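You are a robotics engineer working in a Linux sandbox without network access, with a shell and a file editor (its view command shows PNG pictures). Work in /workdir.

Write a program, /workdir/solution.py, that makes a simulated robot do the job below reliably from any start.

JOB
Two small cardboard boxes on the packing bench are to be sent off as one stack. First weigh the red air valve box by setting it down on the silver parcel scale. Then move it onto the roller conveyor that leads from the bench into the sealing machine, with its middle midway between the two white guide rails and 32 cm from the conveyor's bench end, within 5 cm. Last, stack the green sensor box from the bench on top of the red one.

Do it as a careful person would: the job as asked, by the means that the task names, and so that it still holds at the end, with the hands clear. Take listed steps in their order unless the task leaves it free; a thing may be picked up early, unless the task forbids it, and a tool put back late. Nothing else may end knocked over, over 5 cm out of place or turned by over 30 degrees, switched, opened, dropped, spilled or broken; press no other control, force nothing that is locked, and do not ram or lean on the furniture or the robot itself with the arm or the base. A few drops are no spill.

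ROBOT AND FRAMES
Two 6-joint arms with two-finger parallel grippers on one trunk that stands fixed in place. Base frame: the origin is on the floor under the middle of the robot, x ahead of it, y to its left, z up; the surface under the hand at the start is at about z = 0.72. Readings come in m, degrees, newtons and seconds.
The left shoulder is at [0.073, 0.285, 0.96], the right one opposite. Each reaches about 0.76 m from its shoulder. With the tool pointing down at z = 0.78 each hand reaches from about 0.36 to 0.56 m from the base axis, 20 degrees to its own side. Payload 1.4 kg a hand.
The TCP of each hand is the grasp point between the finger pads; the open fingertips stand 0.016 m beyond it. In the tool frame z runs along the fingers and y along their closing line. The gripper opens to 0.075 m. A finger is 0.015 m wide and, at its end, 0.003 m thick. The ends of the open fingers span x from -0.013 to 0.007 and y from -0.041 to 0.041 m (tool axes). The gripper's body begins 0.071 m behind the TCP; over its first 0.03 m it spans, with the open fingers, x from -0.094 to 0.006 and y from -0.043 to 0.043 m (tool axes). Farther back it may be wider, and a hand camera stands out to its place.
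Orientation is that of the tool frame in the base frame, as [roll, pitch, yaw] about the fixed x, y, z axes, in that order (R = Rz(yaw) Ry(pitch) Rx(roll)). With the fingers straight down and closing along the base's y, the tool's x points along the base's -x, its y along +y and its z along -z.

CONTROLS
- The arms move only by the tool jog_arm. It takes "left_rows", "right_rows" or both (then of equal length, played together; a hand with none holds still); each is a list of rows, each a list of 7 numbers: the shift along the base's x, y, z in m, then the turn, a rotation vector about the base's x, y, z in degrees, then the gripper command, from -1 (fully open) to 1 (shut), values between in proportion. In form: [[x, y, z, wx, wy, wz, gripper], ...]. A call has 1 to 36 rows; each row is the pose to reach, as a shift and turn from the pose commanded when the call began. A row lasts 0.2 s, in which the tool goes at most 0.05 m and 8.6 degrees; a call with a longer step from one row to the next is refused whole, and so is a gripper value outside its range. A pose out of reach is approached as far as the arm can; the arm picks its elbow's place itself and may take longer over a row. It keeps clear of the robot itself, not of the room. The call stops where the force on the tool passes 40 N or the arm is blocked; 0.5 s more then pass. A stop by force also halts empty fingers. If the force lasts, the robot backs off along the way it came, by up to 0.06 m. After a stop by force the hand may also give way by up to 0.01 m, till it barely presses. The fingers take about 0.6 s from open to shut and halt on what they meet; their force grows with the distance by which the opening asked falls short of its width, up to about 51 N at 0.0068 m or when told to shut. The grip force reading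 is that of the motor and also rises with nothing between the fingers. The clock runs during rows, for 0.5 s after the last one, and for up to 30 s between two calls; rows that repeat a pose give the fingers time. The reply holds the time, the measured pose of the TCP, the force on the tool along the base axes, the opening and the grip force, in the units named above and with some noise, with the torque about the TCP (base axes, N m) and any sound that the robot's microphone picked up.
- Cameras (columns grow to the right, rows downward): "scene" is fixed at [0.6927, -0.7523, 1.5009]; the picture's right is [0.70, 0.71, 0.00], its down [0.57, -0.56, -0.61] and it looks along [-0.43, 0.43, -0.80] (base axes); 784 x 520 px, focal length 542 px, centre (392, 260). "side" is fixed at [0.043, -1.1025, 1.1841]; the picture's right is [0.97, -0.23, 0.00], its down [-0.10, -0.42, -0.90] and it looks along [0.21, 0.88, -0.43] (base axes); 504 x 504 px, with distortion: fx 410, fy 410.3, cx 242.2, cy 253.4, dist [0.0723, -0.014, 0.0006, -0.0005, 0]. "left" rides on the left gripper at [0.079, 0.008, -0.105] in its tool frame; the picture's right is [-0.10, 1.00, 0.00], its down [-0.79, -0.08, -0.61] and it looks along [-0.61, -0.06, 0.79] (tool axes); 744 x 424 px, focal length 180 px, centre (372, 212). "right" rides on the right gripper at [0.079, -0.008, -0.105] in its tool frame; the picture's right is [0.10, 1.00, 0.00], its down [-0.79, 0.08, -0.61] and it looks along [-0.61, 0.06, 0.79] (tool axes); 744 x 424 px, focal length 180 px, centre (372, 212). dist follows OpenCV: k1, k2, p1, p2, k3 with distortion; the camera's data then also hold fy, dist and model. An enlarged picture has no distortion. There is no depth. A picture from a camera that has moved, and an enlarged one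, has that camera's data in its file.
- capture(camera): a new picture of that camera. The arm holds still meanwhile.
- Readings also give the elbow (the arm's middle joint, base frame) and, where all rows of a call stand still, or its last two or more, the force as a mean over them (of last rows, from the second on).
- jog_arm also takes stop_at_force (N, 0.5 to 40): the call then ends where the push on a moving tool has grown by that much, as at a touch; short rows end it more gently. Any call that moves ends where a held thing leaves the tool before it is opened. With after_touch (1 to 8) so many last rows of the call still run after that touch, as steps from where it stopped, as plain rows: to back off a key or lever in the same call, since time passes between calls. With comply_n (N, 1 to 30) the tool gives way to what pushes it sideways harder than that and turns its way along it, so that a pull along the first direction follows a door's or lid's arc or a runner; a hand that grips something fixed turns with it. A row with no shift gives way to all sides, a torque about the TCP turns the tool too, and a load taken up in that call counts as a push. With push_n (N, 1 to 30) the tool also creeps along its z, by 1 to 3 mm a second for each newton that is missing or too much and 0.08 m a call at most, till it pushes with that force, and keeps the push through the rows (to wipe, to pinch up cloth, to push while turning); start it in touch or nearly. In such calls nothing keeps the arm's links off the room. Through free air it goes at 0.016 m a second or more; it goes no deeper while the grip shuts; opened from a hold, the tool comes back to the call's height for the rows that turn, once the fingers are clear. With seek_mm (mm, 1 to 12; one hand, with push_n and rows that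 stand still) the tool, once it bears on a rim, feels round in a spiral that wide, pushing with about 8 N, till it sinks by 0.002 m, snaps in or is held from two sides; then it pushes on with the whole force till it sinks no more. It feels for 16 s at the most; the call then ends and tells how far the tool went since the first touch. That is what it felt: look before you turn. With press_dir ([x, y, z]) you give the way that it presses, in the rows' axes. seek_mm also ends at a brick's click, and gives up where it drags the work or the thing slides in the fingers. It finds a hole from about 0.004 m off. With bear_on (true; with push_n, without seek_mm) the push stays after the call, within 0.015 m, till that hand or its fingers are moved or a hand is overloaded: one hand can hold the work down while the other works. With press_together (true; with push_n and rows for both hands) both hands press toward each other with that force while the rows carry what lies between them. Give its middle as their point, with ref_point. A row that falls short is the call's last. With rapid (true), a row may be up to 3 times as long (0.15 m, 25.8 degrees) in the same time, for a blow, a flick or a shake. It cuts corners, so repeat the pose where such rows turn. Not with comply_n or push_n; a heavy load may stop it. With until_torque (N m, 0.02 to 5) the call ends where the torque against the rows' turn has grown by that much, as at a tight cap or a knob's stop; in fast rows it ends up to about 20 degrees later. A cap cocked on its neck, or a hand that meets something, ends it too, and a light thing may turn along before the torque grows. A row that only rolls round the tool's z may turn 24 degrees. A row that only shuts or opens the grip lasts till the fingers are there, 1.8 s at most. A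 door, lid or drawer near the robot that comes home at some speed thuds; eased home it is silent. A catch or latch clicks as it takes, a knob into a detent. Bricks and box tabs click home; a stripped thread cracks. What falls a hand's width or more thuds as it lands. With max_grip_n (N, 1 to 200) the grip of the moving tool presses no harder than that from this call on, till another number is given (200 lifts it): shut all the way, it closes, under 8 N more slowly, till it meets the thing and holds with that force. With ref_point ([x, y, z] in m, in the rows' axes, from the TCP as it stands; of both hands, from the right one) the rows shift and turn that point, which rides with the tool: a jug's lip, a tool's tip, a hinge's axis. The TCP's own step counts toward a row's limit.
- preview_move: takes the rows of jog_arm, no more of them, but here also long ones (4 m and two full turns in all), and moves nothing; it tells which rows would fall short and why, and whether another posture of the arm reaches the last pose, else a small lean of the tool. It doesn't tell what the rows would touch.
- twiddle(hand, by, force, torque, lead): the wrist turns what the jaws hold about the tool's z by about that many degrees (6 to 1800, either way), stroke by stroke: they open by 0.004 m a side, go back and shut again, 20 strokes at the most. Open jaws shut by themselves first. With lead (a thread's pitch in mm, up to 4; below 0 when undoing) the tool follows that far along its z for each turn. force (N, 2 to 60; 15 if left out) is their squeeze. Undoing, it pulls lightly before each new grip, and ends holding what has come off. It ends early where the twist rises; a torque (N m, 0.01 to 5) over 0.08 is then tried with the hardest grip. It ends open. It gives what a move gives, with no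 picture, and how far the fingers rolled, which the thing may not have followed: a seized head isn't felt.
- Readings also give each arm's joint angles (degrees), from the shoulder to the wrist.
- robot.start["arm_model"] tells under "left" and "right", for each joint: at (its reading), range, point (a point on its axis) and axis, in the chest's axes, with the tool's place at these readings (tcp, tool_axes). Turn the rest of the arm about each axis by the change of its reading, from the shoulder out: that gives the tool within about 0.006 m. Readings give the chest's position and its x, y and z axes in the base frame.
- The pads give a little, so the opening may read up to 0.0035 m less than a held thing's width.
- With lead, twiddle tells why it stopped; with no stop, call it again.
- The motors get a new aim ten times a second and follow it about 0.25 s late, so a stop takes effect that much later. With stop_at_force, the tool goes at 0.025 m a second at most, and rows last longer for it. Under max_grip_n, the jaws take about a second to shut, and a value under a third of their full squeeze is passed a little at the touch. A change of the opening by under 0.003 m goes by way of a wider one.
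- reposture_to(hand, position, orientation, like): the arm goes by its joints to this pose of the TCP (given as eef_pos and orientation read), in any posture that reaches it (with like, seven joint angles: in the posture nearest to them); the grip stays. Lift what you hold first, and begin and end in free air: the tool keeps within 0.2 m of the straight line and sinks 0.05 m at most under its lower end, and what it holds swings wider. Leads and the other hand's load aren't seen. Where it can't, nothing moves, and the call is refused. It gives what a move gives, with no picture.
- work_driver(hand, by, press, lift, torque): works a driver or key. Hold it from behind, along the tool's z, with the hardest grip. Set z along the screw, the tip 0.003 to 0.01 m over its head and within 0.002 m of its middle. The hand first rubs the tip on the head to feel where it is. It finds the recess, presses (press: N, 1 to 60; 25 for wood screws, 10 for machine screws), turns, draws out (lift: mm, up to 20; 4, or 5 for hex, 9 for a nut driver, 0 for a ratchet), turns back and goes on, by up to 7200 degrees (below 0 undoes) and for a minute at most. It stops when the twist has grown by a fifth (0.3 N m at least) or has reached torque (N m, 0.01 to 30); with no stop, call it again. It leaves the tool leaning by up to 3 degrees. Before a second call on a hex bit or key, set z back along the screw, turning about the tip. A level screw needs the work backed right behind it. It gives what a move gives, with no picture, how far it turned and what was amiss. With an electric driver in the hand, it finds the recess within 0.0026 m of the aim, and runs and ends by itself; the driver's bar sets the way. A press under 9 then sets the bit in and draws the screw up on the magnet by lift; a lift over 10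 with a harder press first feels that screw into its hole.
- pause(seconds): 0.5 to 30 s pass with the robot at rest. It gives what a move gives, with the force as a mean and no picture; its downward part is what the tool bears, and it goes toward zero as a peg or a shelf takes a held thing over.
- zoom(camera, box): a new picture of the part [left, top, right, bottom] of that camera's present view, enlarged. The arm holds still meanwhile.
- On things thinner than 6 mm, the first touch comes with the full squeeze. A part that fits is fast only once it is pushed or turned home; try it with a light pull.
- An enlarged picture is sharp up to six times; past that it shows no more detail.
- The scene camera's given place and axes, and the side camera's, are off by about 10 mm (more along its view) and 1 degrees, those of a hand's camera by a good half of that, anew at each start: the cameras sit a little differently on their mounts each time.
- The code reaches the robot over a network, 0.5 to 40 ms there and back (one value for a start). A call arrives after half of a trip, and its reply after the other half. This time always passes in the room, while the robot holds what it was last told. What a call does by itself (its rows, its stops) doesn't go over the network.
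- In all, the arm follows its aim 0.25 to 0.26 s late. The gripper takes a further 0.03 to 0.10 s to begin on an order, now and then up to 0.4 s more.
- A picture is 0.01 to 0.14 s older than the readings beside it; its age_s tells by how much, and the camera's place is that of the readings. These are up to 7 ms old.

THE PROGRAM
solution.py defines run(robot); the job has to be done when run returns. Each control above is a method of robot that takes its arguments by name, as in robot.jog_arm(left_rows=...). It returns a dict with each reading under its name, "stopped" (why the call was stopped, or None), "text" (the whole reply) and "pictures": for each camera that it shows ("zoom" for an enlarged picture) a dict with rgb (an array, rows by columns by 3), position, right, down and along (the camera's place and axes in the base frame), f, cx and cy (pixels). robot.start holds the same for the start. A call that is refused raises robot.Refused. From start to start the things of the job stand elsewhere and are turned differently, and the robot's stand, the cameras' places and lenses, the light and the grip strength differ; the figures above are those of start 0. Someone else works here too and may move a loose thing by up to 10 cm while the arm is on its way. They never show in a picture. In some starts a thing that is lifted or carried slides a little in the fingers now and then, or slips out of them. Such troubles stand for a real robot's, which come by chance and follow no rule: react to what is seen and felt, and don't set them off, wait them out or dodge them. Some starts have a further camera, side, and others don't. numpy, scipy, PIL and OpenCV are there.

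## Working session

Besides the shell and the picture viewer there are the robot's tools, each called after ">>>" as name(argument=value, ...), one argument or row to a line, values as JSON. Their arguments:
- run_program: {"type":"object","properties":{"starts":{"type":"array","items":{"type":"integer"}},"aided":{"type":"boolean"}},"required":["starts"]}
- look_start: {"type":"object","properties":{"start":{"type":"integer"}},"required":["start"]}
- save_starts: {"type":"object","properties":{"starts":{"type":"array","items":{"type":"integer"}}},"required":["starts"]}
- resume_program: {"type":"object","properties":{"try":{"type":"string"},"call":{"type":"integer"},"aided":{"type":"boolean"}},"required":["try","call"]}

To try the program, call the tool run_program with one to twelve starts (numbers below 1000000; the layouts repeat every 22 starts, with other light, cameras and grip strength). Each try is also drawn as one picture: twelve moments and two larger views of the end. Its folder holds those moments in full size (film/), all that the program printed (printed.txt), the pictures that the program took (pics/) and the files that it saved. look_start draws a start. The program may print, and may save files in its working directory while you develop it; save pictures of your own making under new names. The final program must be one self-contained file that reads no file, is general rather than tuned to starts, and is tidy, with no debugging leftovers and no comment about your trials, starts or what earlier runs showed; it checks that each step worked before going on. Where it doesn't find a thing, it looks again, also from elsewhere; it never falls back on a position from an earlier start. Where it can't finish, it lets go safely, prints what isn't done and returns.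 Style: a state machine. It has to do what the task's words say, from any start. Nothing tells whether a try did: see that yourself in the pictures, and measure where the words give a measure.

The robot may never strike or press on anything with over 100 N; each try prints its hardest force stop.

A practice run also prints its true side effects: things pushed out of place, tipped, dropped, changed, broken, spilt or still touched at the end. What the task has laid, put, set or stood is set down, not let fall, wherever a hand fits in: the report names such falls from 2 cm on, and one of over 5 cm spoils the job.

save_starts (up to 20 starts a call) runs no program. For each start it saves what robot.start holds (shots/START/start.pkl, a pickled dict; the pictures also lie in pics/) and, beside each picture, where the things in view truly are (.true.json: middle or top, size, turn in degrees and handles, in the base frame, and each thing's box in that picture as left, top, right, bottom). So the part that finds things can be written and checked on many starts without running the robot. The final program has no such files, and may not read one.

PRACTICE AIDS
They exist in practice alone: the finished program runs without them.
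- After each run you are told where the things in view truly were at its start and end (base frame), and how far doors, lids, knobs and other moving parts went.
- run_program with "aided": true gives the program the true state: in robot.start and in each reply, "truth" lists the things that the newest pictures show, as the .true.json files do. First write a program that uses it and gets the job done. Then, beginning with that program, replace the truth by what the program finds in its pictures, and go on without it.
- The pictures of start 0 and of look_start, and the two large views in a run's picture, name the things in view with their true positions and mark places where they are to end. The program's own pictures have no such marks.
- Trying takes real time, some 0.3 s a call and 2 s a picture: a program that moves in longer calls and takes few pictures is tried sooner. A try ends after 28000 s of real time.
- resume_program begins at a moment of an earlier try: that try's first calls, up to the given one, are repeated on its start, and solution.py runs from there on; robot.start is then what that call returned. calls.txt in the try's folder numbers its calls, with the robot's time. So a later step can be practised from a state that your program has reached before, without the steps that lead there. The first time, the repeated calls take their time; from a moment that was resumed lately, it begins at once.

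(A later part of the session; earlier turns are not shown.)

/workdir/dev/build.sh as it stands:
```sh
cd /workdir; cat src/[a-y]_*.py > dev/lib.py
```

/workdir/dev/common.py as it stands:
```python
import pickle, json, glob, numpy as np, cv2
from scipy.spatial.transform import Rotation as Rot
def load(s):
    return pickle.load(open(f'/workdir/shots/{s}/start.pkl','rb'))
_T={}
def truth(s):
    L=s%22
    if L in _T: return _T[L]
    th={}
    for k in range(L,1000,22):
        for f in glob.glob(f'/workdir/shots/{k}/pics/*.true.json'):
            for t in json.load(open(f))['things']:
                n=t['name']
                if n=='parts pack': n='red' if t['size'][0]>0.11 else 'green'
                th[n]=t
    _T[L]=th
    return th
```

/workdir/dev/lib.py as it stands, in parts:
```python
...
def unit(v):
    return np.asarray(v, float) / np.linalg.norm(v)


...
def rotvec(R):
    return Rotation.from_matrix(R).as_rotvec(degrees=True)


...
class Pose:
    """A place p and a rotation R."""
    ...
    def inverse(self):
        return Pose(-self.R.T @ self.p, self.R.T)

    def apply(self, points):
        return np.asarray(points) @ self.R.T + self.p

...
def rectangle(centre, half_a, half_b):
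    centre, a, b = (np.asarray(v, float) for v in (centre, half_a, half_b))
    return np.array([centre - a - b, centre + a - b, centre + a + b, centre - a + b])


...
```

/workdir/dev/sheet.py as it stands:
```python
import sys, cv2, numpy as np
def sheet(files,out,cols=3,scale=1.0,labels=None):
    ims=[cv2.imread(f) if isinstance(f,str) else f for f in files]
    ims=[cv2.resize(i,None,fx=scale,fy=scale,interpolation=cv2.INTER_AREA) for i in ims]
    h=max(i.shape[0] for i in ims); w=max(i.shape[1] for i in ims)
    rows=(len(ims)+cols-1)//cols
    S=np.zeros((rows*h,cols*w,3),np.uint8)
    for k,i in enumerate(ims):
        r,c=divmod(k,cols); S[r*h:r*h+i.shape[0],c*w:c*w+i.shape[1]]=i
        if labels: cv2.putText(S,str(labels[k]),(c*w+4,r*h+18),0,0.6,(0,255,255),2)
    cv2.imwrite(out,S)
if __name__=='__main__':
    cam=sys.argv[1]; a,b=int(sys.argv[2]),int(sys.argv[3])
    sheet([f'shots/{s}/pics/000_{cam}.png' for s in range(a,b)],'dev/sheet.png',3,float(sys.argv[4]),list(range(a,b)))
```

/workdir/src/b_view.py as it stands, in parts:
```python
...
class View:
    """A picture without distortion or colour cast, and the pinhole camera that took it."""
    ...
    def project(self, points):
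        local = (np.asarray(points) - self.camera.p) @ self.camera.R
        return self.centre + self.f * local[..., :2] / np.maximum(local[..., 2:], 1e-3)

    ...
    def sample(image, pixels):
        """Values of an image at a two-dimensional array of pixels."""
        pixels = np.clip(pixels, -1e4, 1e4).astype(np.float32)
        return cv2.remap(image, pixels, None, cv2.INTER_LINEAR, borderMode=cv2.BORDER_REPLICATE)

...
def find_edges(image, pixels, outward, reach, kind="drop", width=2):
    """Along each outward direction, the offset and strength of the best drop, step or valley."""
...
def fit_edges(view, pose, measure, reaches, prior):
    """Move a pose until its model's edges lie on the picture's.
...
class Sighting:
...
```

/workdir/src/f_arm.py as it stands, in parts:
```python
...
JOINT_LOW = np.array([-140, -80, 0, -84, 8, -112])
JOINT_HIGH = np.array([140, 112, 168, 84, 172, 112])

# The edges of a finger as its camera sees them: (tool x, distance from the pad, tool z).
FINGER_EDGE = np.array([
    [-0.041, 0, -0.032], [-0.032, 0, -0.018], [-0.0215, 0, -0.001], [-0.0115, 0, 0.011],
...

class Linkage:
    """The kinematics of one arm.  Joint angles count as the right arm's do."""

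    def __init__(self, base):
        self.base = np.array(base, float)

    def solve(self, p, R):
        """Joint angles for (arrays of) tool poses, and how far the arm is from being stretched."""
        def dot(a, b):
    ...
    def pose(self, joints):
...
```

View /workdir/dev/sheet.png

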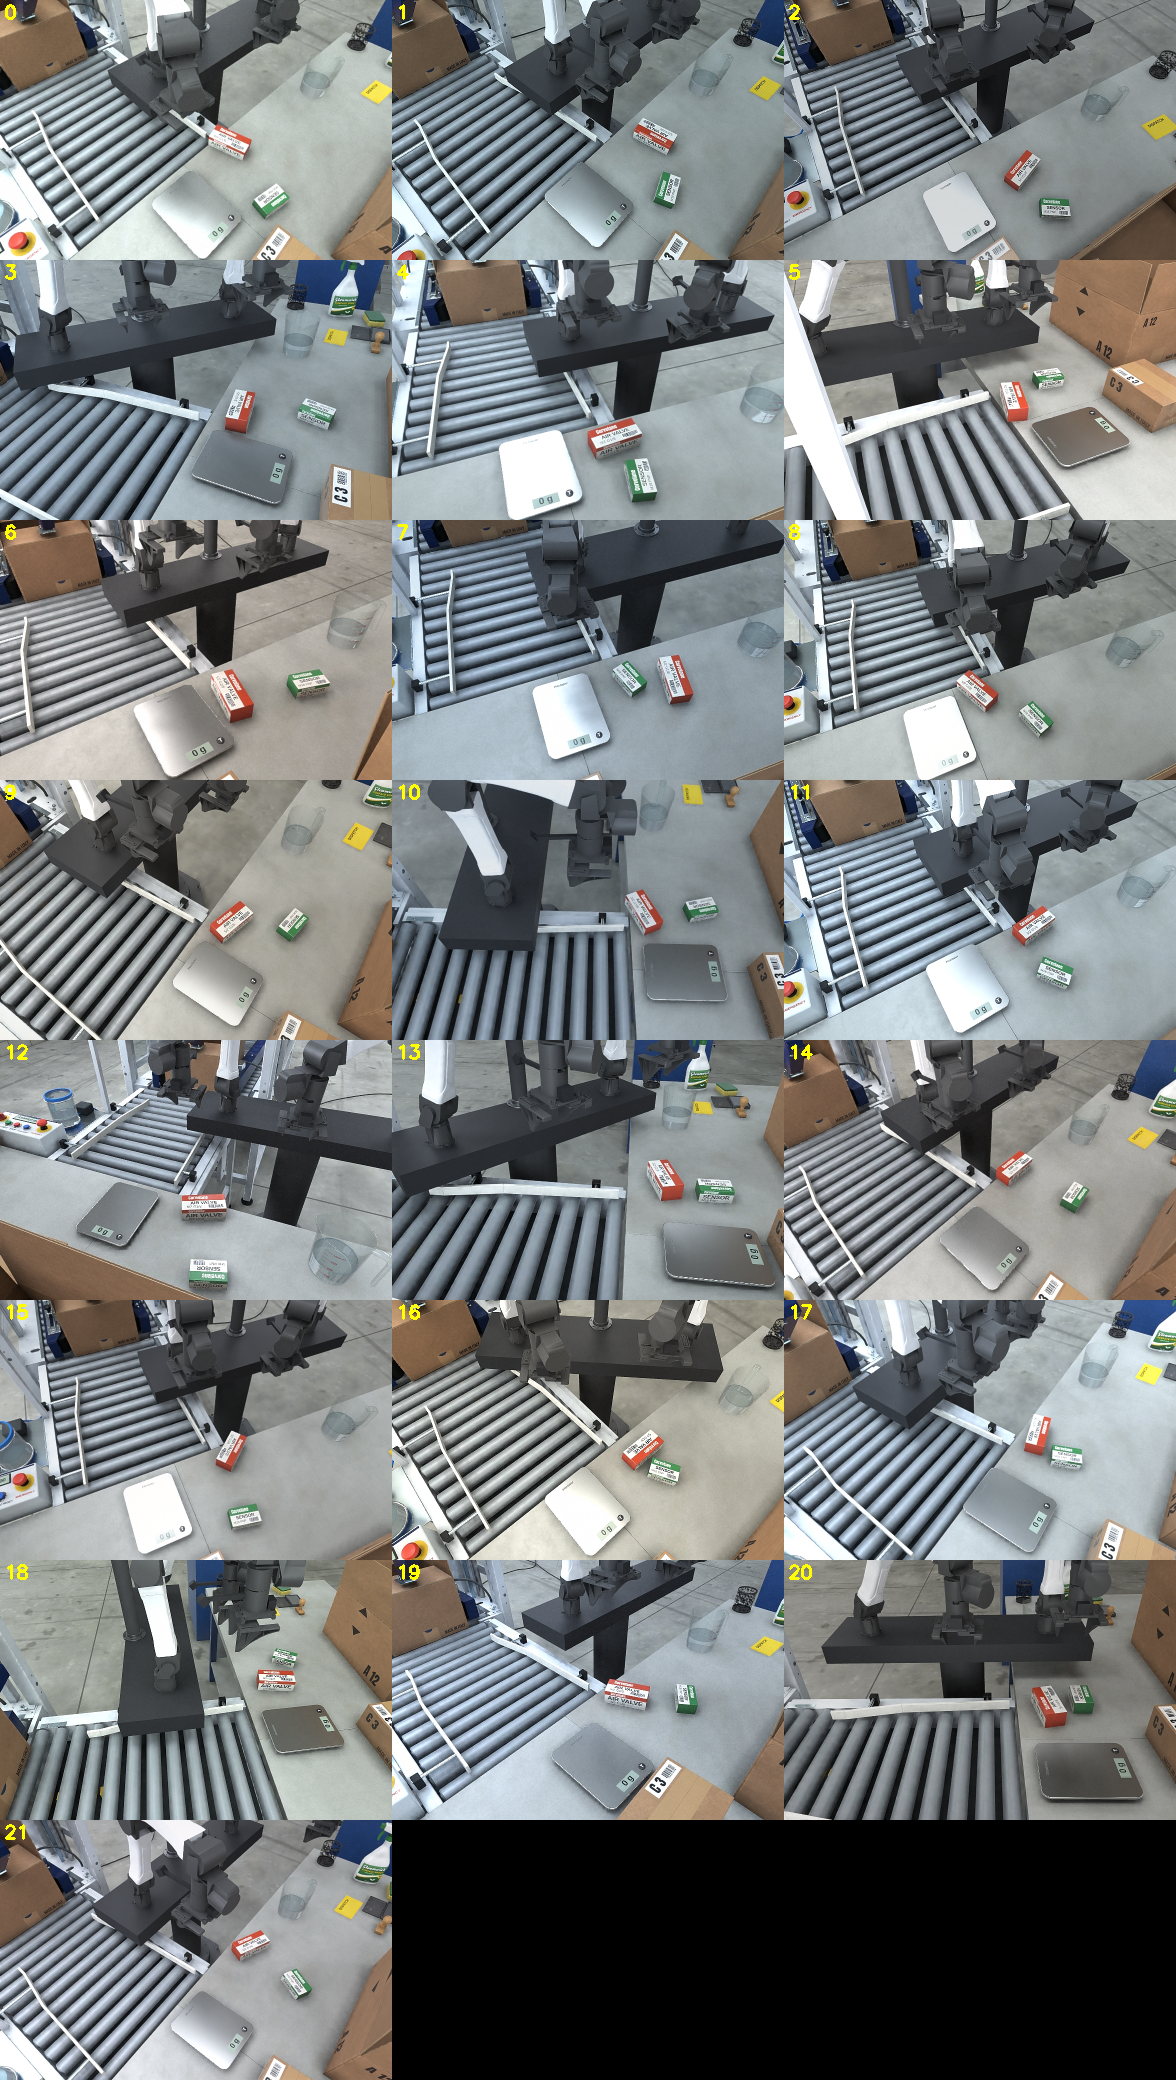

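```bash
cd /workdir; python - <<'E'
import sys; sys.path.insert(0,'dev')
from common import *
np.set_printoptions(precision=3,suppress=True,linewidth=200)
for s in range(40):
    d=load(s); m=d['arm_model']
    if s==0: print(d.keys()); print(m['right'])
    print(s,np.array(d['chest position']),np.array(d['chest axes'][0]),np.array(d['right_eef_pos']),np.array(d['left_eef_pos']),np.array(d['pictures']['scene']['position']),round(d['pictures']['scene']['f']),d['pictures']['right']['rgb'].shape,round(d['pictures']['right']['f']))
E
```

```text
dict_keys(['stopped', 'text', 'clock', 'left_eef_pos', 'left_orientation', 'left_wrist_force', 'left_torque', 'left_opening', 'left_grip_force', 'left_joint angles', 'left_elbow', 'right_eef_pos', 'right_orientation', 'right_wrist_force', 'right_torque', 'right_opening', 'right_grip_force', 'right_joint angles', 'right_elbow', 'chest position', 'chest axes', 'pictures', 'arm_model'])
{'at': [-28.57, 10.27, 0.0, 97.59, 71.76, 89.74, -28.41], 'range': [[-148.0, 173.0], [-88.0, 118.0], [0.0, 0.0], [2.0, 175.0], [-88.0, 88.0], [2.0, 178.0], [-118.0, 118.0]], 'point': [[0.06, -0.3, -0.0409], [0.0776, -0.3095, 0.0], [0.0776, -0.3095, 0.0], [0.1189, -0.3321, 0.2598], [0.3399, -0.4524, 0.2417], [0.375, -0.4715, 0.168], [0.3406, -0.4526, 0.1324]], 'axis': [[0.0, 0.0, 1.0], [0.4783, 0.8782, 0.0], [0.0, 0.0, 0.0], [0.4783, 0.8782, 0.0], [0.4783, 0.8782, 0.0], [-0.8782, 0.4783, -0.0065], [0.0079, 0.0009, -1.0]], 'slides': [False, False, False, False, False, False, False], 'tcp': [0.2976, -0.4524, 0.0011], 'tool_axes': [[-1.0, 0.0028, -0.0079], [0.0028, 1.0, 0.0009], [0.0079, 0.0009, -1.0]]}
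0 [-0.    0.    0.96] [1. 0. 0.] [ 0.298 -0.453  0.961] [ 0.272 -0.008  0.96 ] [ 0.693 -0.752  1.501] 542 (424, 744, 3) 180
1 [-0.   -0.    0.96] [1. 0. 0.] [ 0.262 -0.345  0.928] [ 0.272 -0.012  0.958] [ 0.647 -0.78   1.498] 544 (424, 744, 3) 180
2 [-0.   -0.    0.96] [1. 0. 0.] [ 0.265 -0.354  0.995] [ 0.275 -0.013  0.963] [ 0.812 -0.575  1.602] 535 (424, 744, 3) 180
3 [0.   0.   0.96] [1. 0. 0.] [ 0.263 -0.075  0.981] [0.323 0.229 1.012] [ 1.074 -0.227  1.382] 667 (424, 744, 3) 180
4 [-0.   -0.    0.96] [1. 0. 0.] [ 0.232 -0.317  0.992] [ 0.272 -0.033  0.93 ] [ 0.88  -0.517  1.376] 602 (424, 744, 3) 180
5 [-0.    0.    0.96] [1. 0. 0.] [0.271 0.027 0.952] [0.287 0.272 0.988] [ 1.034 -0.175  1.35 ] 642 (424, 744, 3) 180
6 [-0.   -0.    0.96] [1. 0. 0.] [ 0.233 -0.316  1.021] [ 0.268 -0.049  0.931] [ 0.936 -0.616  1.312] 605 (424, 744, 3) 180
7 [ 0.   -0.    0.96] [1. 0. 0.] [ 0.284 -0.395  0.928] [0.404 0.369 0.924] [ 0.826 -0.495  1.551] 644 (424, 744, 3) 180
8 [-0.   -0.    0.96] [1. 0. 0.] [ 0.316 -0.364  0.929] [ 0.273 -0.015  0.93 ] [ 0.853 -0.536  1.534] 540 (424, 744, 3) 180
9 [ 0.   -0.    0.96] [1. 0. 0.] [ 0.24  -0.311  0.98 ] [ 0.271 -0.025  0.931] [ 0.661 -0.684  1.593] 593 (424, 744, 3) 180
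10 [-0.   -0.    0.96] [1. 0. 0.] [ 0.266 -0.291  0.969] [ 0.268 -0.05   0.931] [ 0.308 -0.814  1.583] 632 (424, 744, 3) 180
11 [ 0.   -0.    0.96] [1. 0. 0.] [ 0.283 -0.333  0.928] [ 0.273 -0.022  0.93 ] [ 0.733 -0.598  1.502] 554 (424, 744, 3) 180
12 [-0.   -0.    0.96] [1. 0. 0.] [ 0.252 -0.391  0.962] [ 0.27  -0.032  0.93 ] [ 1.011 -0.062  1.359] 553 (424, 744, 3) 180
13 [-0.   -0.    0.96] [1. 0. 0.] [ 0.313 -0.118  0.966] [0.323 0.227 1.009] [ 0.983 -0.528  1.321] 709 (424, 744, 3) 180
14 [0.   0.   0.96] [1. 0. 0.] [ 0.253 -0.386  0.963] [ 0.268 -0.044  0.931] [ 0.764 -0.772  1.452] 525 (424, 744, 3) 180
15 [-0.   -0.    0.96] [1. 0. 0.] [ 0.265 -0.338  1.003] [ 0.273 -0.021  0.93 ] [ 0.817 -0.534  1.573] 530 (424, 744, 3) 180
16 [ 0.   -0.    0.96] [1. 0. 0.] [ 0.308 -0.131  0.968] [0.285 0.171 1.018] [0.857 0.018 1.562] 548 (424, 744, 3) 180
17 [-0.   -0.    0.96] [1. 0. 0.] [ 0.293 -0.334  0.981] [ 0.273 -0.013  0.953] [ 0.677 -0.777  1.475] 548 (424, 744, 3) 180
18 [ 0.   -0.    0.96] [1. 0. 0.] [ 0.259 -0.326  1.029] [ 0.272 -0.024  0.93 ] [ 0.096 -0.919  1.444] 544 (424, 744, 3) 180
19 [-0.   -0.    0.96] [1. 0. 0.] [ 0.28  -0.38   1.012] [ 0.273 -0.     0.972] [ 0.814 -0.977  1.35 ] 585 (424, 744, 3) 180
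20 [ 0.   -0.    0.96] [ 1. -0.  0.] [0.271 0.037 0.929] [0.279 0.328 0.956] [1.111 0.119 1.338] 679 (424, 744, 3) 180
21 [-0.   -0.    0.96] [1. 0. 0.] [ 0.325 -0.355  0.995] [0.404 0.37  0.925] [ 0.68  -0.756  1.576] 536 (424, 744, 3) 180
22 [-0.    0.    0.96] [1. 0. 0.] [ 0.254 -0.361  1.01 ] [ 0.273 -0.021  0.93 ] [-0.026 -0.877  1.492] 614 (424, 744, 3) 180
23 [0.   0.   0.96] [1. 0. 0.] [ 0.281 -0.319  0.928] [ 0.267 -0.051  0.931] [ 0.459 -1.018  1.867] 714 (424, 744, 3) 180
24 [-0.    0.    0.96] [1. 0. 0.] [ 0.302 -0.404  0.961] [ 0.271 -0.038  0.952] [ 0.845 -0.897  1.343] 623 (424, 744, 3) 180
25 [0.   0.   0.96] [1. 0. 0.] [ 0.262 -0.07   1.011] [0.397 0.239 0.929] [0.956 0.184 1.527] 596 (424, 744, 3) 180
26 [ 0.   -0.    0.96] [1. 0. 0.] [ 0.379 -0.402  0.928] [ 0.273 -0.018  0.93 ] [ 0.777 -0.454  1.514] 544 (424, 744, 3) 180
27 [-0.   -0.    0.96] [ 1. -0.  0.] [ 0.272 -0.007  0.93 ] [0.241 0.309 0.967] [0.883 0.644 1.311] 586 (424, 744, 3) 180
28 [-0.   -0.    0.96] [1. 0. 0.] [ 0.247 -0.376  0.979] [ 0.273 -0.013  0.963] [ 0.086 -0.861  1.513] 531 (424, 744, 3) 180
29 [-0.    0.    0.96] [1. 0. 0.] [ 0.329 -0.37   0.988] [0.405 0.37  0.924] [ 0.872 -0.754  1.854] 714 (424, 744, 3) 180
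30 [-0.    0.    0.96] [1. 0. 0.] [ 0.295 -0.372  0.929] [ 0.274 -0.01   0.93 ] [ 0.705 -0.877  1.432] 578 (424, 744, 3) 180
31 [-0.    0.    0.96] [1. 0. 0.] [ 0.273 -0.421  0.928] [ 0.274 -0.01   0.93 ] [ 1.004 -0.471  1.392] 638 (424, 744, 3) 180
32 [ 0.   -0.    0.96] [1. 0. 0.] [ 0.268 -0.348  0.928] [ 0.274 -0.002  0.93 ] [ 0.884 -0.749  1.349] 575 (424, 744, 3) 180
33 [-0.   -0.    0.96] [1. 0. 0.] [ 0.258 -0.345  0.928] [ 0.274 -0.002  0.93 ] [ 0.856 -0.636  1.352] 601 (424, 744, 3) 180
34 [0.   0.   0.96] [1. 0. 0.] [ 0.312 -0.322  1.023] [ 0.272 -0.023  0.93 ] [ 0.835 -0.445  1.59 ] 530 (424, 744, 3) 180
35 [-0.    0.    0.96] [1. 0. 0.] [ 0.317 -0.105  0.949] [0.241 0.487 1.012] [0.987 0.001 1.545] 550 (424, 744, 3) 180
36 [ 0.   -0.    0.96] [1. 0. 0.] [ 0.261 -0.366  0.928] [ 0.267 -0.048  0.931] [ 0.891 -0.649  1.408] 550 (424, 744, 3) 180
37 [-0.    0.    0.96] [1. 0. 0.] [ 0.312 -0.343  0.928] [ 0.272 -0.031  0.931] [ 0.612 -0.894  1.491] 592 (424, 744, 3) 180
38 [-0.    0.    0.96] [1. 0. 0.] [ 0.265 -0.061  0.959] [0.365 0.242 0.931] [ 1.072 -0.041  1.325] 578 (424, 744, 3) 180
39 [ 0.   -0.    0.96] [1. 0. 0.] [ 0.329 -0.36   0.961] [ 0.268 -0.047  0.931] [ 0.709 -0.637  1.544] 563 (424, 744, 3) 180
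```

```bash
cd /workdir; cat dev/finger2.py; python - <<'E'
import sys; sys.path.insert(0,'dev')
from sheet import sheet
sheet([f'shots/{s}/pics/000_{c}.png' for s,c in ((0,'right'),(0,'left'),(3,'right'),(3,'left'),(7,'right'),(19,'right'))],'dev/sheet.png',2,1.0)
E
```

```text
import sys; sys.path.insert(0,'dev')
from calib import *; from sheet import sheet
np.set_printoptions(precision=1,suppress=True,linewidth=200)
out=[]
for h in ('right','left'):
    tips=[];ims=[]
    for s in range(40):
        v=View(load(s)['pictures'][h]); g=v.grey
        fg=np.median(g[265:285,445:465]); bg=np.percentile(g[190:240,340:400],60)
        m=(cv2.GaussianBlur(g,(0,0),0.7)<(fg+bg)/2).astype(np.uint8); m[:175]=0; m[290:]=0
        n,l=cv2.connectedComponents(m,connectivity=4); t=[]
        for seed in ((295,272),(448,272)):
            c=l==l[seed[1],seed[0]]; ys,xs=np.nonzero(c)
            k=(xs>285)&(xs<350) if seed[0]<372 else (xs>395)&(xs<460)
            if not k.any(): t+=[0,0]; continue
            y=ys[k].min(); t+=[xs[k][ys[k]<=y+1].mean(),y-0.5]
        if min(t[1],t[3])>176 and abs(t[1]-t[3])<18 and 85<t[2]-t[0]<125:
            tips.append(t); 
            ims.append((g,t))
    tips=np.array(tips); print(h,len(tips),np.mean(tips,0),np.std(tips,0),'gap',(tips[:,2]-tips[:,0]).mean(),(tips[:,2]-tips[:,0]).std())
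    M=tips.mean(0); acc=[]
    for g,t in ims:
        A,_=cv2.estimateAffinePartial2D(np.float32(t).reshape(2,2),np.float32(M).reshape(2,2))
        acc.append(cv2.warpAffine(g/np.percentile(g[190:240,340:400],60),A,(744,424)))
    a=np.percentile(acc,75,axis=0); np.save(f'dev/mean_{h}.npy',a)
    sg=1 if h=='right' else -1
    Rc=Rotation.from_matrix(np.array([[0.097*sg,0.9953,0],[-0.787,0.077*sg,-0.612],[-0.609,0.0595*sg,0.791]]).T).as_matrix()
    v.camera=Pose([0.079,-0.0077*sg,-0.1053],Rc)
    r=v.rays(M.reshape(2,2)); 
    np.set_printoptions(precision=4)
    print([v.camera.p+x*(0.016+0.1053)/x[2] for x in r],[v.camera.p+x*(y-v.camera.p[1])/x[1] for x,y in zip(r,(-0.039,0.039))])
    np.set_printoptions(precision=1)
    im=cv2.cvtColor(np.clip(cv2.resize(a[170:424,190:560],None,fx=2.4,fy=2.4,interpolation=cv2.INTER_CUBIC)*200,0,255).astype(np.uint8),cv2.COLOR_GRAY2BGR)
    out.append(im)
sheet(out,'dev/s1.png',2)
```

View /workdir/dev/sheet.png

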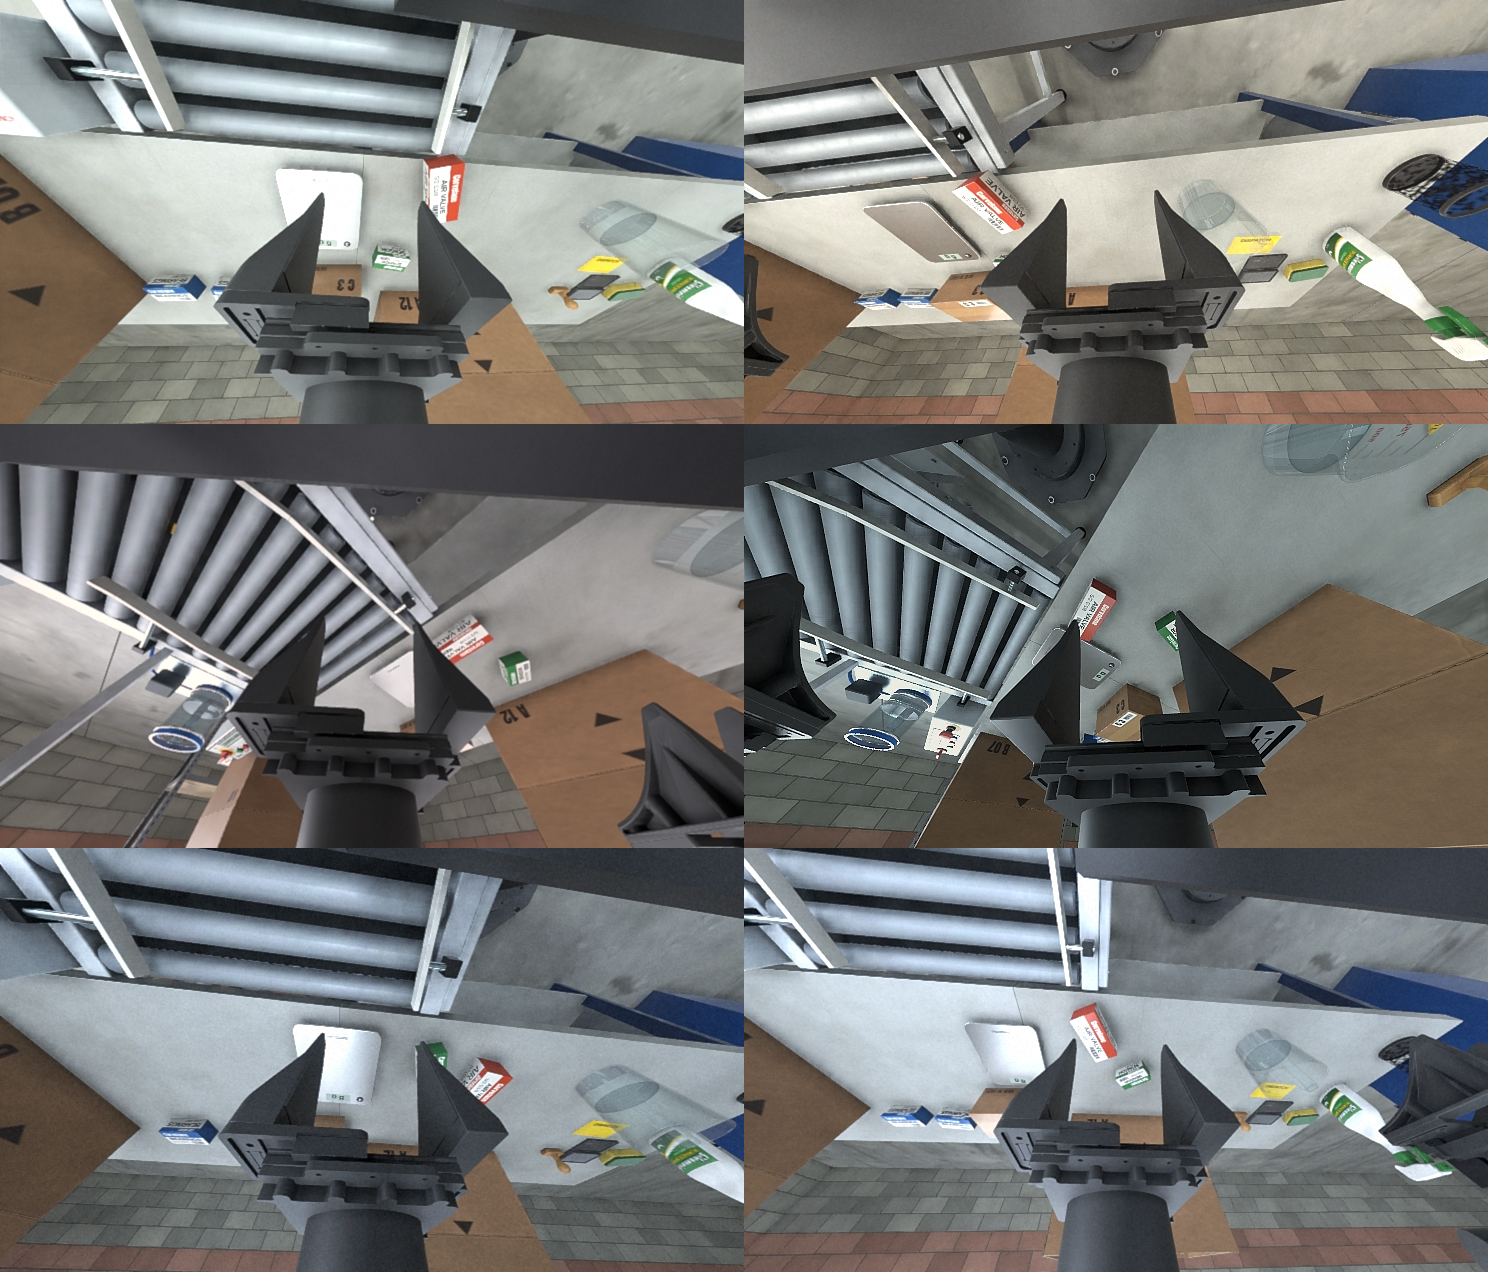

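```bash
cd /workdir; python - <<'E'
import re
s=open('src/f_arm.py').read()
a=s.index('# The edges of a finger'); b=s.index('class Linkage')
s=s[:a]+s[b:]
s=s.replace("JOINT_HIGH = np.array([140, 112, 168, 84, 172, 112])\n\n","JOINT_HIGH = np.array([140, 112, 168, 84, 172, 112])\n\n\n")
open('src/g_linkage.py','w').write(s)
E
rm src/f_arm.py
cat > src/f_fingers.py <<'E'
# ------------------------------------------------------------------------------------- fingers

# The outline of a finger as its camera sees it: (tool x, distance from the pad, tool z).
FINGER_EDGE = np.array([
    [-0.041, 0, -0.032], [-0.032, 0, -0.018], [-0.0215, 0, -0.001], [-0.0115, 0, 0.011],
    [-0.007, 0, 0.016], [0.004, 0, 0.0165], [0.005, 0.002, 0.016], [0.005, 0.006, -0.003],
    [0.005, 0.008, -0.012], [0.005, 0.0135, -0.027], [0.005, 0.023, -0.049], [0.005, 0.025, -0.055]])
FINGER_FOOT = np.array([[0.005, 0.025, -0.075], [-0.06, 0, -0.075], [-0.09, 0, -0.047]])
GRIPPER_FRONT = rectangle([-0.044, 0, -0.066], 0.05 * X, 0.046 * Y)


def on_finger(points, side, opening):
    return (points + [0, opening / 2, 0]) * [1, side, 1]


def hide_hand(view, tool, opening):
    """Marks the pixels of a hand camera's view that show its own gripper."""
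    mask = np.zeros(view.grey.shape, np.uint8)
    fingers = [on_finger(np.vstack([FINGER_EDGE, FINGER_FOOT]), side, opening) for side in (-1, 1)]
    body = np.vstack([GRIPPER_FRONT, GRIPPER_FRONT - 0.08 * Z])
    for part in fingers + [body]:
        pixels = np.clip(view.project(tool.apply(part)), -5e3, 5e3).astype(np.int32)
        cv2.fillPoly(mask, [cv2.convexHull(pixels) if part is body else pixels], 1)
    view.hidden = cv2.dilate(mask, np.ones((5, 5), np.uint8)) > 0


def fit_fingers(view, opening):
    """The pose of the dark fingers in a view whose camera is given in the tool's frame."""
    points, outward = [], []
    for side in (-1, 1):
        edge = on_finger(FINGER_EDGE, side, opening)
        pixels = view.project(edge)
        for i in (0, 1, 2, 3, 6, 7, 8, 9):
            normal = side * unit(pixels[i + 1] - pixels[i])[::-1] * [1, -1]
            points += [edge[i] + share * (edge[i + 1] - edge[i]) for share in (0.1, 0.3, 0.5, 0.7, 0.9)]
            outward += [normal] * 5
    points, outward = np.array(points), np.array(outward)
    darkness = -60 * np.log(cv2.GaussianBlur(view.grey, (0, 0), 0.7) + 10)
    shifts = np.array(list(itertools.product(np.arange(-0.018, 0.0181, 0.0015), repeat=3)))
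    pixels = view.project(points + shifts[:, None])
    contrast = View.sample(darkness, pixels - 2 * outward) - View.sample(darkness, pixels + 2 * outward)
    guess = Pose(shifts[np.argmax(np.clip(contrast, -15, 40).sum(axis=1))], np.eye(3))

    def measure(pose, reach):
        offsets, drop = find_edges(darkness, view.project(pose.apply(points)), outward, reach)
        yield points, outward, offsets, np.clip((drop - 5) / 20, 0, 1)

    return Sighting(*fit_edges(view, guess, measure, (4, 3, 3),
                               lambda pose: np.append(rotvec(pose.R) / 0.3, pose.p / 0.01)))


E
sh dev/build.sh
cat > dev/t_fing.py <<'E'
import sys,time; sys.path.insert(0,'dev')
from calib import *; from sheet import sheet
np.set_printoptions(precision=1,suppress=True,linewidth=200)
ims=[];P=[]
for s in range(40):
  d=load(s)
  for h in ('right','left'):
    tool=Pose(d[h+'_eef_pos'],Rotation.from_euler('xyz',d[h+'_orientation'],degrees=True).as_matrix())
    v=View(d['pictures'][h]); v.camera=tool.inverse()@v.camera
    t=time.time(); g=fit_fingers(v,d[h+'_opening']); t=time.time()-t
    print(s,h,v.camera.p*1000,g.pose.p*1000,rotvec(g.pose.R),round(g.quality,2),round(t,2)); P.append(np.r_[g.pose.p*1000,rotvec(g.pose.R)])
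    if s<6:
        hide_hand(v,g.pose,d[h+'_opening'])
        im=np.clip(v.rgb,0,255).astype(np.uint8)[...,::-1].copy(); im[v.hidden,2]+=40
        im=cv2.resize(im[150:400,190:560],None,fx=1.5,fy=1.5,interpolation=cv2.INTER_CUBIC)
        for side in (-1,1):
            q=(v.project(g.pose.apply(on_finger(FINGER_EDGE,side,d[h+'_opening'])))-[190,150]+0.5)*1.5-0.5
            cv2.polylines(im,[(q*16).astype(np.int32)],False,(0,255,255),1,cv2.LINE_AA,4)
        ims.append(im)
P=np.array(P); print(P[::2].mean(0),P[::2].std(0),P[1::2].mean(0),P[1::2].std(0))
sheet(ims,'dev/s1.png',3)
E
python dev/t_fing.py
```

```text
0 right [  79.5   -8.  -105.4] [ 0.4  0.1 -6.6] [ 0.  -0.1  0. ] 1.0 0.13
0 left [  79.7    7.4 -104.9] [-2.3 -6.5  2.3] [ 0.2 -0.1 -0.2] 1.0 0.07
1 right [  79.3   -7.3 -105. ] [ 6.8 -2.  -7.6] [ 0.2 -0.1 -0.1] 0.93 0.06
1 left [  79.    8. -105.] [-6.4 -2.   2.7] [ 0.2 -0.1 -0.1] 0.99 0.06
2 right [  79.9   -7.4 -105.1] [  7.5  -2.1 -16.9] [ 0.  -0.1 -0. ] 1.0 0.06
2 left [  79.4    8.4 -105.4] [ 5.   6.6 -9.5] [ 0.1 -0.2 -0.1] 1.0 0.07
3 right [  79.7   -8.4 -105.5] [ 0.3 -3.  -5. ] [-0. -0. -0.] 0.64 0.06
3 left [  79.9    8.2 -105.5] [ 4.9  8.8 -6. ] [-0.  -0.2 -0. ] 0.99 0.06
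4 right [  79.    -7.  -105.1] [ 0.9  2.3 -3.4] [-0.1 -0.1  0.1] 0.99 0.08
4 left [  78.4    7.9 -105.3] [-0.5 -4.1 -5.8] [ 0.1 -0.1 -0.1] 0.96 0.06
5 right [  79.1   -8.2 -105.4] [-0.7  0.2 -1.1] [ 0.  -0.1 -0. ] 0.93 0.07
5 left [  79.9    7.3 -105.1] [-2.2 -2.8 -1.8] [ 0.1 -0.1 -0.1] 0.95 0.07
6 right [  78.3   -7.8 -105.4] [  3.4  -5.3 -12.9] [ 0.2 -0.1 -0.1] 0.99 0.07
6 left [  79.     6.9 -105.2] [-0.9 -4.6 -7.7] [-0. -0. -0.] 0.96 0.07
7 right [  78.8   -8.6 -105.4] [ 3.3 -0.3 -2.2] [-0.  -0.1  0. ] 0.97 0.06
7 left [  79.4    7.1 -105.4] [  9.3  -0.2 -13.4] [-0.1 -0.1  0.1] 1.0 0.07
8 right [  79.5   -7.2 -105.6] [ 1.8  2.1 -2.9] [-0.1 -0.1  0.1] 1.0 0.06
8 left [  79.     8.4 -105.1] [ 5.4 -1.4 -6. ] [-0.2  0.   0.1] 1.0 0.07
9 right [  79.6   -7.  -105.1] [ 10.   -0.8 -11.5] [ 0.1 -0.1 -0.1] 1.0 0.07
9 left [  79.3    8.3 -105.8] [ 11.6  -1.9 -10.2] [ 0.1 -0.2 -0.1] 1.0 0.07
10 right [  78.8   -8.3 -105.3] [-0.3  6.2 -2.9] [-0.  -0.   0.1] 0.99 0.07
10 left [  79.3    7.1 -105.1] [ 7.4 -3.  -5.3] [ 0.1 -0.1 -0.1] 0.97 0.07
11 right [  79.2   -8.3 -105. ] [ -1.4   2.2 -11. ] [ 0.1 -0.2 -0. ] 0.96 0.06
11 left [  79.4    7.6 -105.5] [ 5.5 -2.4 -1.4] [-0.  -0.1 -0. ] 1.0 0.07
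12 right [  78.4   -7.9 -105.4] [-5.8 -2.   1. ] [ 0.1 -0.1 -0.1] 0.96 0.06
12 left [  75.9    6.9 -101.7] [-12.   -2.2   8.5] [ 0.2  0.  -0.1] 0.97 0.07
13 right [  79.3   -6.8 -105.3] [-3.6  5.  -6.7] [-0.3 -0.1  0.2] 0.93 0.12
13 left [  78.8    8.2 -105.3] [1.1 5.  0.6] [-0.  -0.1  0. ] 0.99 0.07
14 right [  78.4   -6.8 -105.5] [-1.7  4.8 -7.6] [ 0.2 -0.1 -0.1] 0.96 0.06
14 left [  78.6    7.6 -105.6] [-5.1 -6.8 -0.1] [ 0.1 -0.2 -0. ] 1.0 0.06
15 right [  79.1   -6.8 -105.2] [ 5.9 -1.9 -9.2] [-0.  -0.1  0. ] 0.99 0.07
15 left [  78.8    8.1 -105. ] [1.7 1.3 0.1] [-0.2 -0.1  0.1] 1.0 0.07
16 right [  78.7   -8.2 -105.4] [-3.1 -1.4 -4.9] [-0.1 -0.1  0.1] 0.95 0.06
16 left [  79.6    7.2 -105.3] [ 3.5 -5.8 -2.6] [ 0.1 -0.2 -0.1] 0.96 0.06
17 right [  78.8   -7.  -105.3] [ 7.8 -3.2 -7.8] [-0.1 -0.1  0.1] 0.99 0.06
17 left [  78.2    8.  -105.4] [-2.5  6.  -5. ] [-0.1 -0.1  0. ] 0.95 0.06
18 right [  79.7   -8.5 -104.8] [-3.6 -1.2 -5.4] [-0.1 -0.2  0.1] 1.0 0.06
18 left [  79.7    7.6 -105.2] [ 4.3 -0.9 -4.9] [ 0.1 -0.2 -0.1] 1.0 0.06
19 right [ 72.5  -6.6 -98. ] [-12.3   5.7  14.1] [ 0.2 -0.1 -0.1] 0.96 0.06
19 left [  78.4    7.3 -105.5] [ 7.  -5.  -5.9] [ 0.2 -0.2 -0.1] 1.0 0.06
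20 right [  78.4   -8.1 -105.2] [ 1.9  3.4 -6.1] [ 0.  -0.2 -0. ] 0.89 0.06
20 left [  79.4    7.1 -105.3] [  2.9  -3.1 -22.1] [-0.  -0.1 -0. ] 0.95 0.06
21 right [  78.9   -6.4 -105.3] [-6.   4.8  3.2] [-0.  -0.2  0. ] 1.0 0.06
21 left [  78.7    8.3 -105.2] [ 1.2 -5.1  1.5] [ 0.1 -0.1 -0.1] 1.0 0.06
22 right [  79.5   -8.  -105.3] [ 2.4  1.7 -0.2] [-0.1 -0.2  0.1] 1.0 0.06
22 left [  79.5    8.  -105.3] [ 1.8  7.  -5.9] [-0.1 -0.2  0. ] 0.99 0.07
23 right [  80.    -8.  -105.4] [-2.3 -3.1  2.2] [-0.2 -0.1  0.1] 1.0 0.06
23 left [  79.5    7.9 -105.7] [-2.1  4.1  0.1] [-0.  -0.1 -0. ] 1.0 0.06
24 right [  79.9   -8.1 -105.3] [ 14.5   1.8 -19.5] [ 0.1 -0.1 -0. ] 1.0 0.06
24 left [  79.7    8.1 -105.3] [ 5.5 -0.2 -0.6] [-0.2 -0.   0.1] 1.0 0.07
25 right [  79.3   -9.  -105.8] [-0.4  5.8 -2.8] [-0.1 -0.1  0.1] 0.93 0.07
25 left [  79.8    7.6 -105.3] [-6.7  5.1  1.7] [ 0.2 -0.1 -0.1] 1.0 0.07
26 right [  79.    -7.1 -105.2] [ 10.2   3.  -10.9] [-0.1 -0.1  0.1] 0.97 0.07
26 left [  78.7    7.7 -105.8] [-7.   3.6  4.1] [-0.  -0.1 -0. ] 0.97 0.1
27 right [  80.2   -7.5 -105.2] [1.3 1.2 4.7] [-0.1 -0.   0.1] 0.9 0.07
27 left [  79.8    8.3 -105.2] [ 0.5  1.4 -3.4] [ 0.3 -0.1 -0.2] 0.97 0.07
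28 right [  76.6   -6.8 -102.9] [-11.    0.8   7.2] [ 0.  -0.1  0. ] 1.0 0.06
28 left [  78.1    7.7 -105.4] [ 6.  -0.8 -6.6] [-0.1 -0.1  0. ] 1.0 0.07
29 right [  79.1   -6.8 -105.3] [ 0.1  2.4 -5.4] [ 0.3 -0.  -0.1] 0.91 0.06
29 left [  79.     7.7 -105.5] [ 3.7 -0.3 -8. ] [ 0.2 -0.2 -0.1] 1.0 0.06
30 right [  79.3   -7.4 -105. ] [-4.1  6.8 -7.9] [ 0.  -0.2  0. ] 1.0 0.06
30 left [  78.9    8.  -105.4] [-2.4  2.9  0.5] [-0.  -0.1 -0. ] 1.0 0.06
31 right [  78.6   -6.8 -105.5] [-4.7  2.4 -3.5] [-0.1 -0.2  0.1] 0.99 0.07
31 left [  78.5    7.9 -105.5] [-0.2 -2.5 -2.8] [-0.1 -0.1  0. ] 1.0 0.07
32 right [  78.8   -6.9 -105.5] [-3.4  4.3 -2.1] [-0.2 -0.2  0.1] 0.97 0.06
32 left [  78.4    8.1 -105.3] [  6.5  -0.2 -13.7] [ 0.2 -0.  -0.2] 0.99 0.07
33 right [  79.2   -7.3 -105.5] [-9.1 -0.8 -3.4] [ 0.  -0.1  0. ] 1.0 0.07
33 left [  78.6    8.2 -105.3] [0.4 0.4 0.4] [-0.  -0.2 -0. ] 0.99 0.06
34 right [  79.6   -8.3 -105.1] [ 3.2  7.7 -1. ] [-0.  -0.1  0. ] 1.0 0.07
34 left [  79.5    8.3 -105.1] [ 3.7  3.2 -9.7] [ 0.  -0.1 -0. ] 0.95 0.06
35 right [  79.6   -8.2 -105.1] [ 2.2 -3.4 -8.8] [-0.1 -0.1  0.1] 0.88 0.06
35 left [  79.7    7.8 -105.2] [-5.7 -3.5 -2.8] [-0.2 -0.   0.1] 1.0 0.07
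36 right [  79.3   -7.5 -105.1] [ 6.3 -4.5 -6.1] [ 0.  -0.1  0. ] 1.0 0.06
36 left [  79.4    8.3 -105. ] [-6.6 -1.1  1.9] [ 0.  -0.1 -0. ] 1.0 0.06
37 right [  79.2   -6.9 -105.2] [ 6.5  0.6 -8.4] [ 0.1 -0.1 -0. ] 0.99 0.07
37 left [  78.7    8.  -105.2] [ 4.7  1.3 -0.2] [ 0.   0.  -0.1] 1.0 0.06
38 right [  79.3   -7.1 -105.4] [-1.5 12.   5.4] [-0.3 -0.   0.2] 0.9 0.06
38 left [  78.8    8.3 -105.2] [-1.6 -4.  -0.5] [ 0.2 -0.1 -0.1] 0.95 0.07
39 right [  78.4   -7.7 -105.1] [ 4.5  4.5 -2. ] [-0.  -0.1  0. ] 1.0 0.06
39 left [  78.4    7.1 -105.5] [-1.  -2.5 -1.7] [-0.2  0.   0.1] 0.97 0.07
[ 0.7  1.4 -4.4 -0.  -0.1  0. ] [5.6 3.7 6.3 0.1 0.  0.1] [ 1.  -0.4 -3.5  0.  -0.1 -0. ] [5.  3.9 5.5 0.1 0.1 0.1]
```

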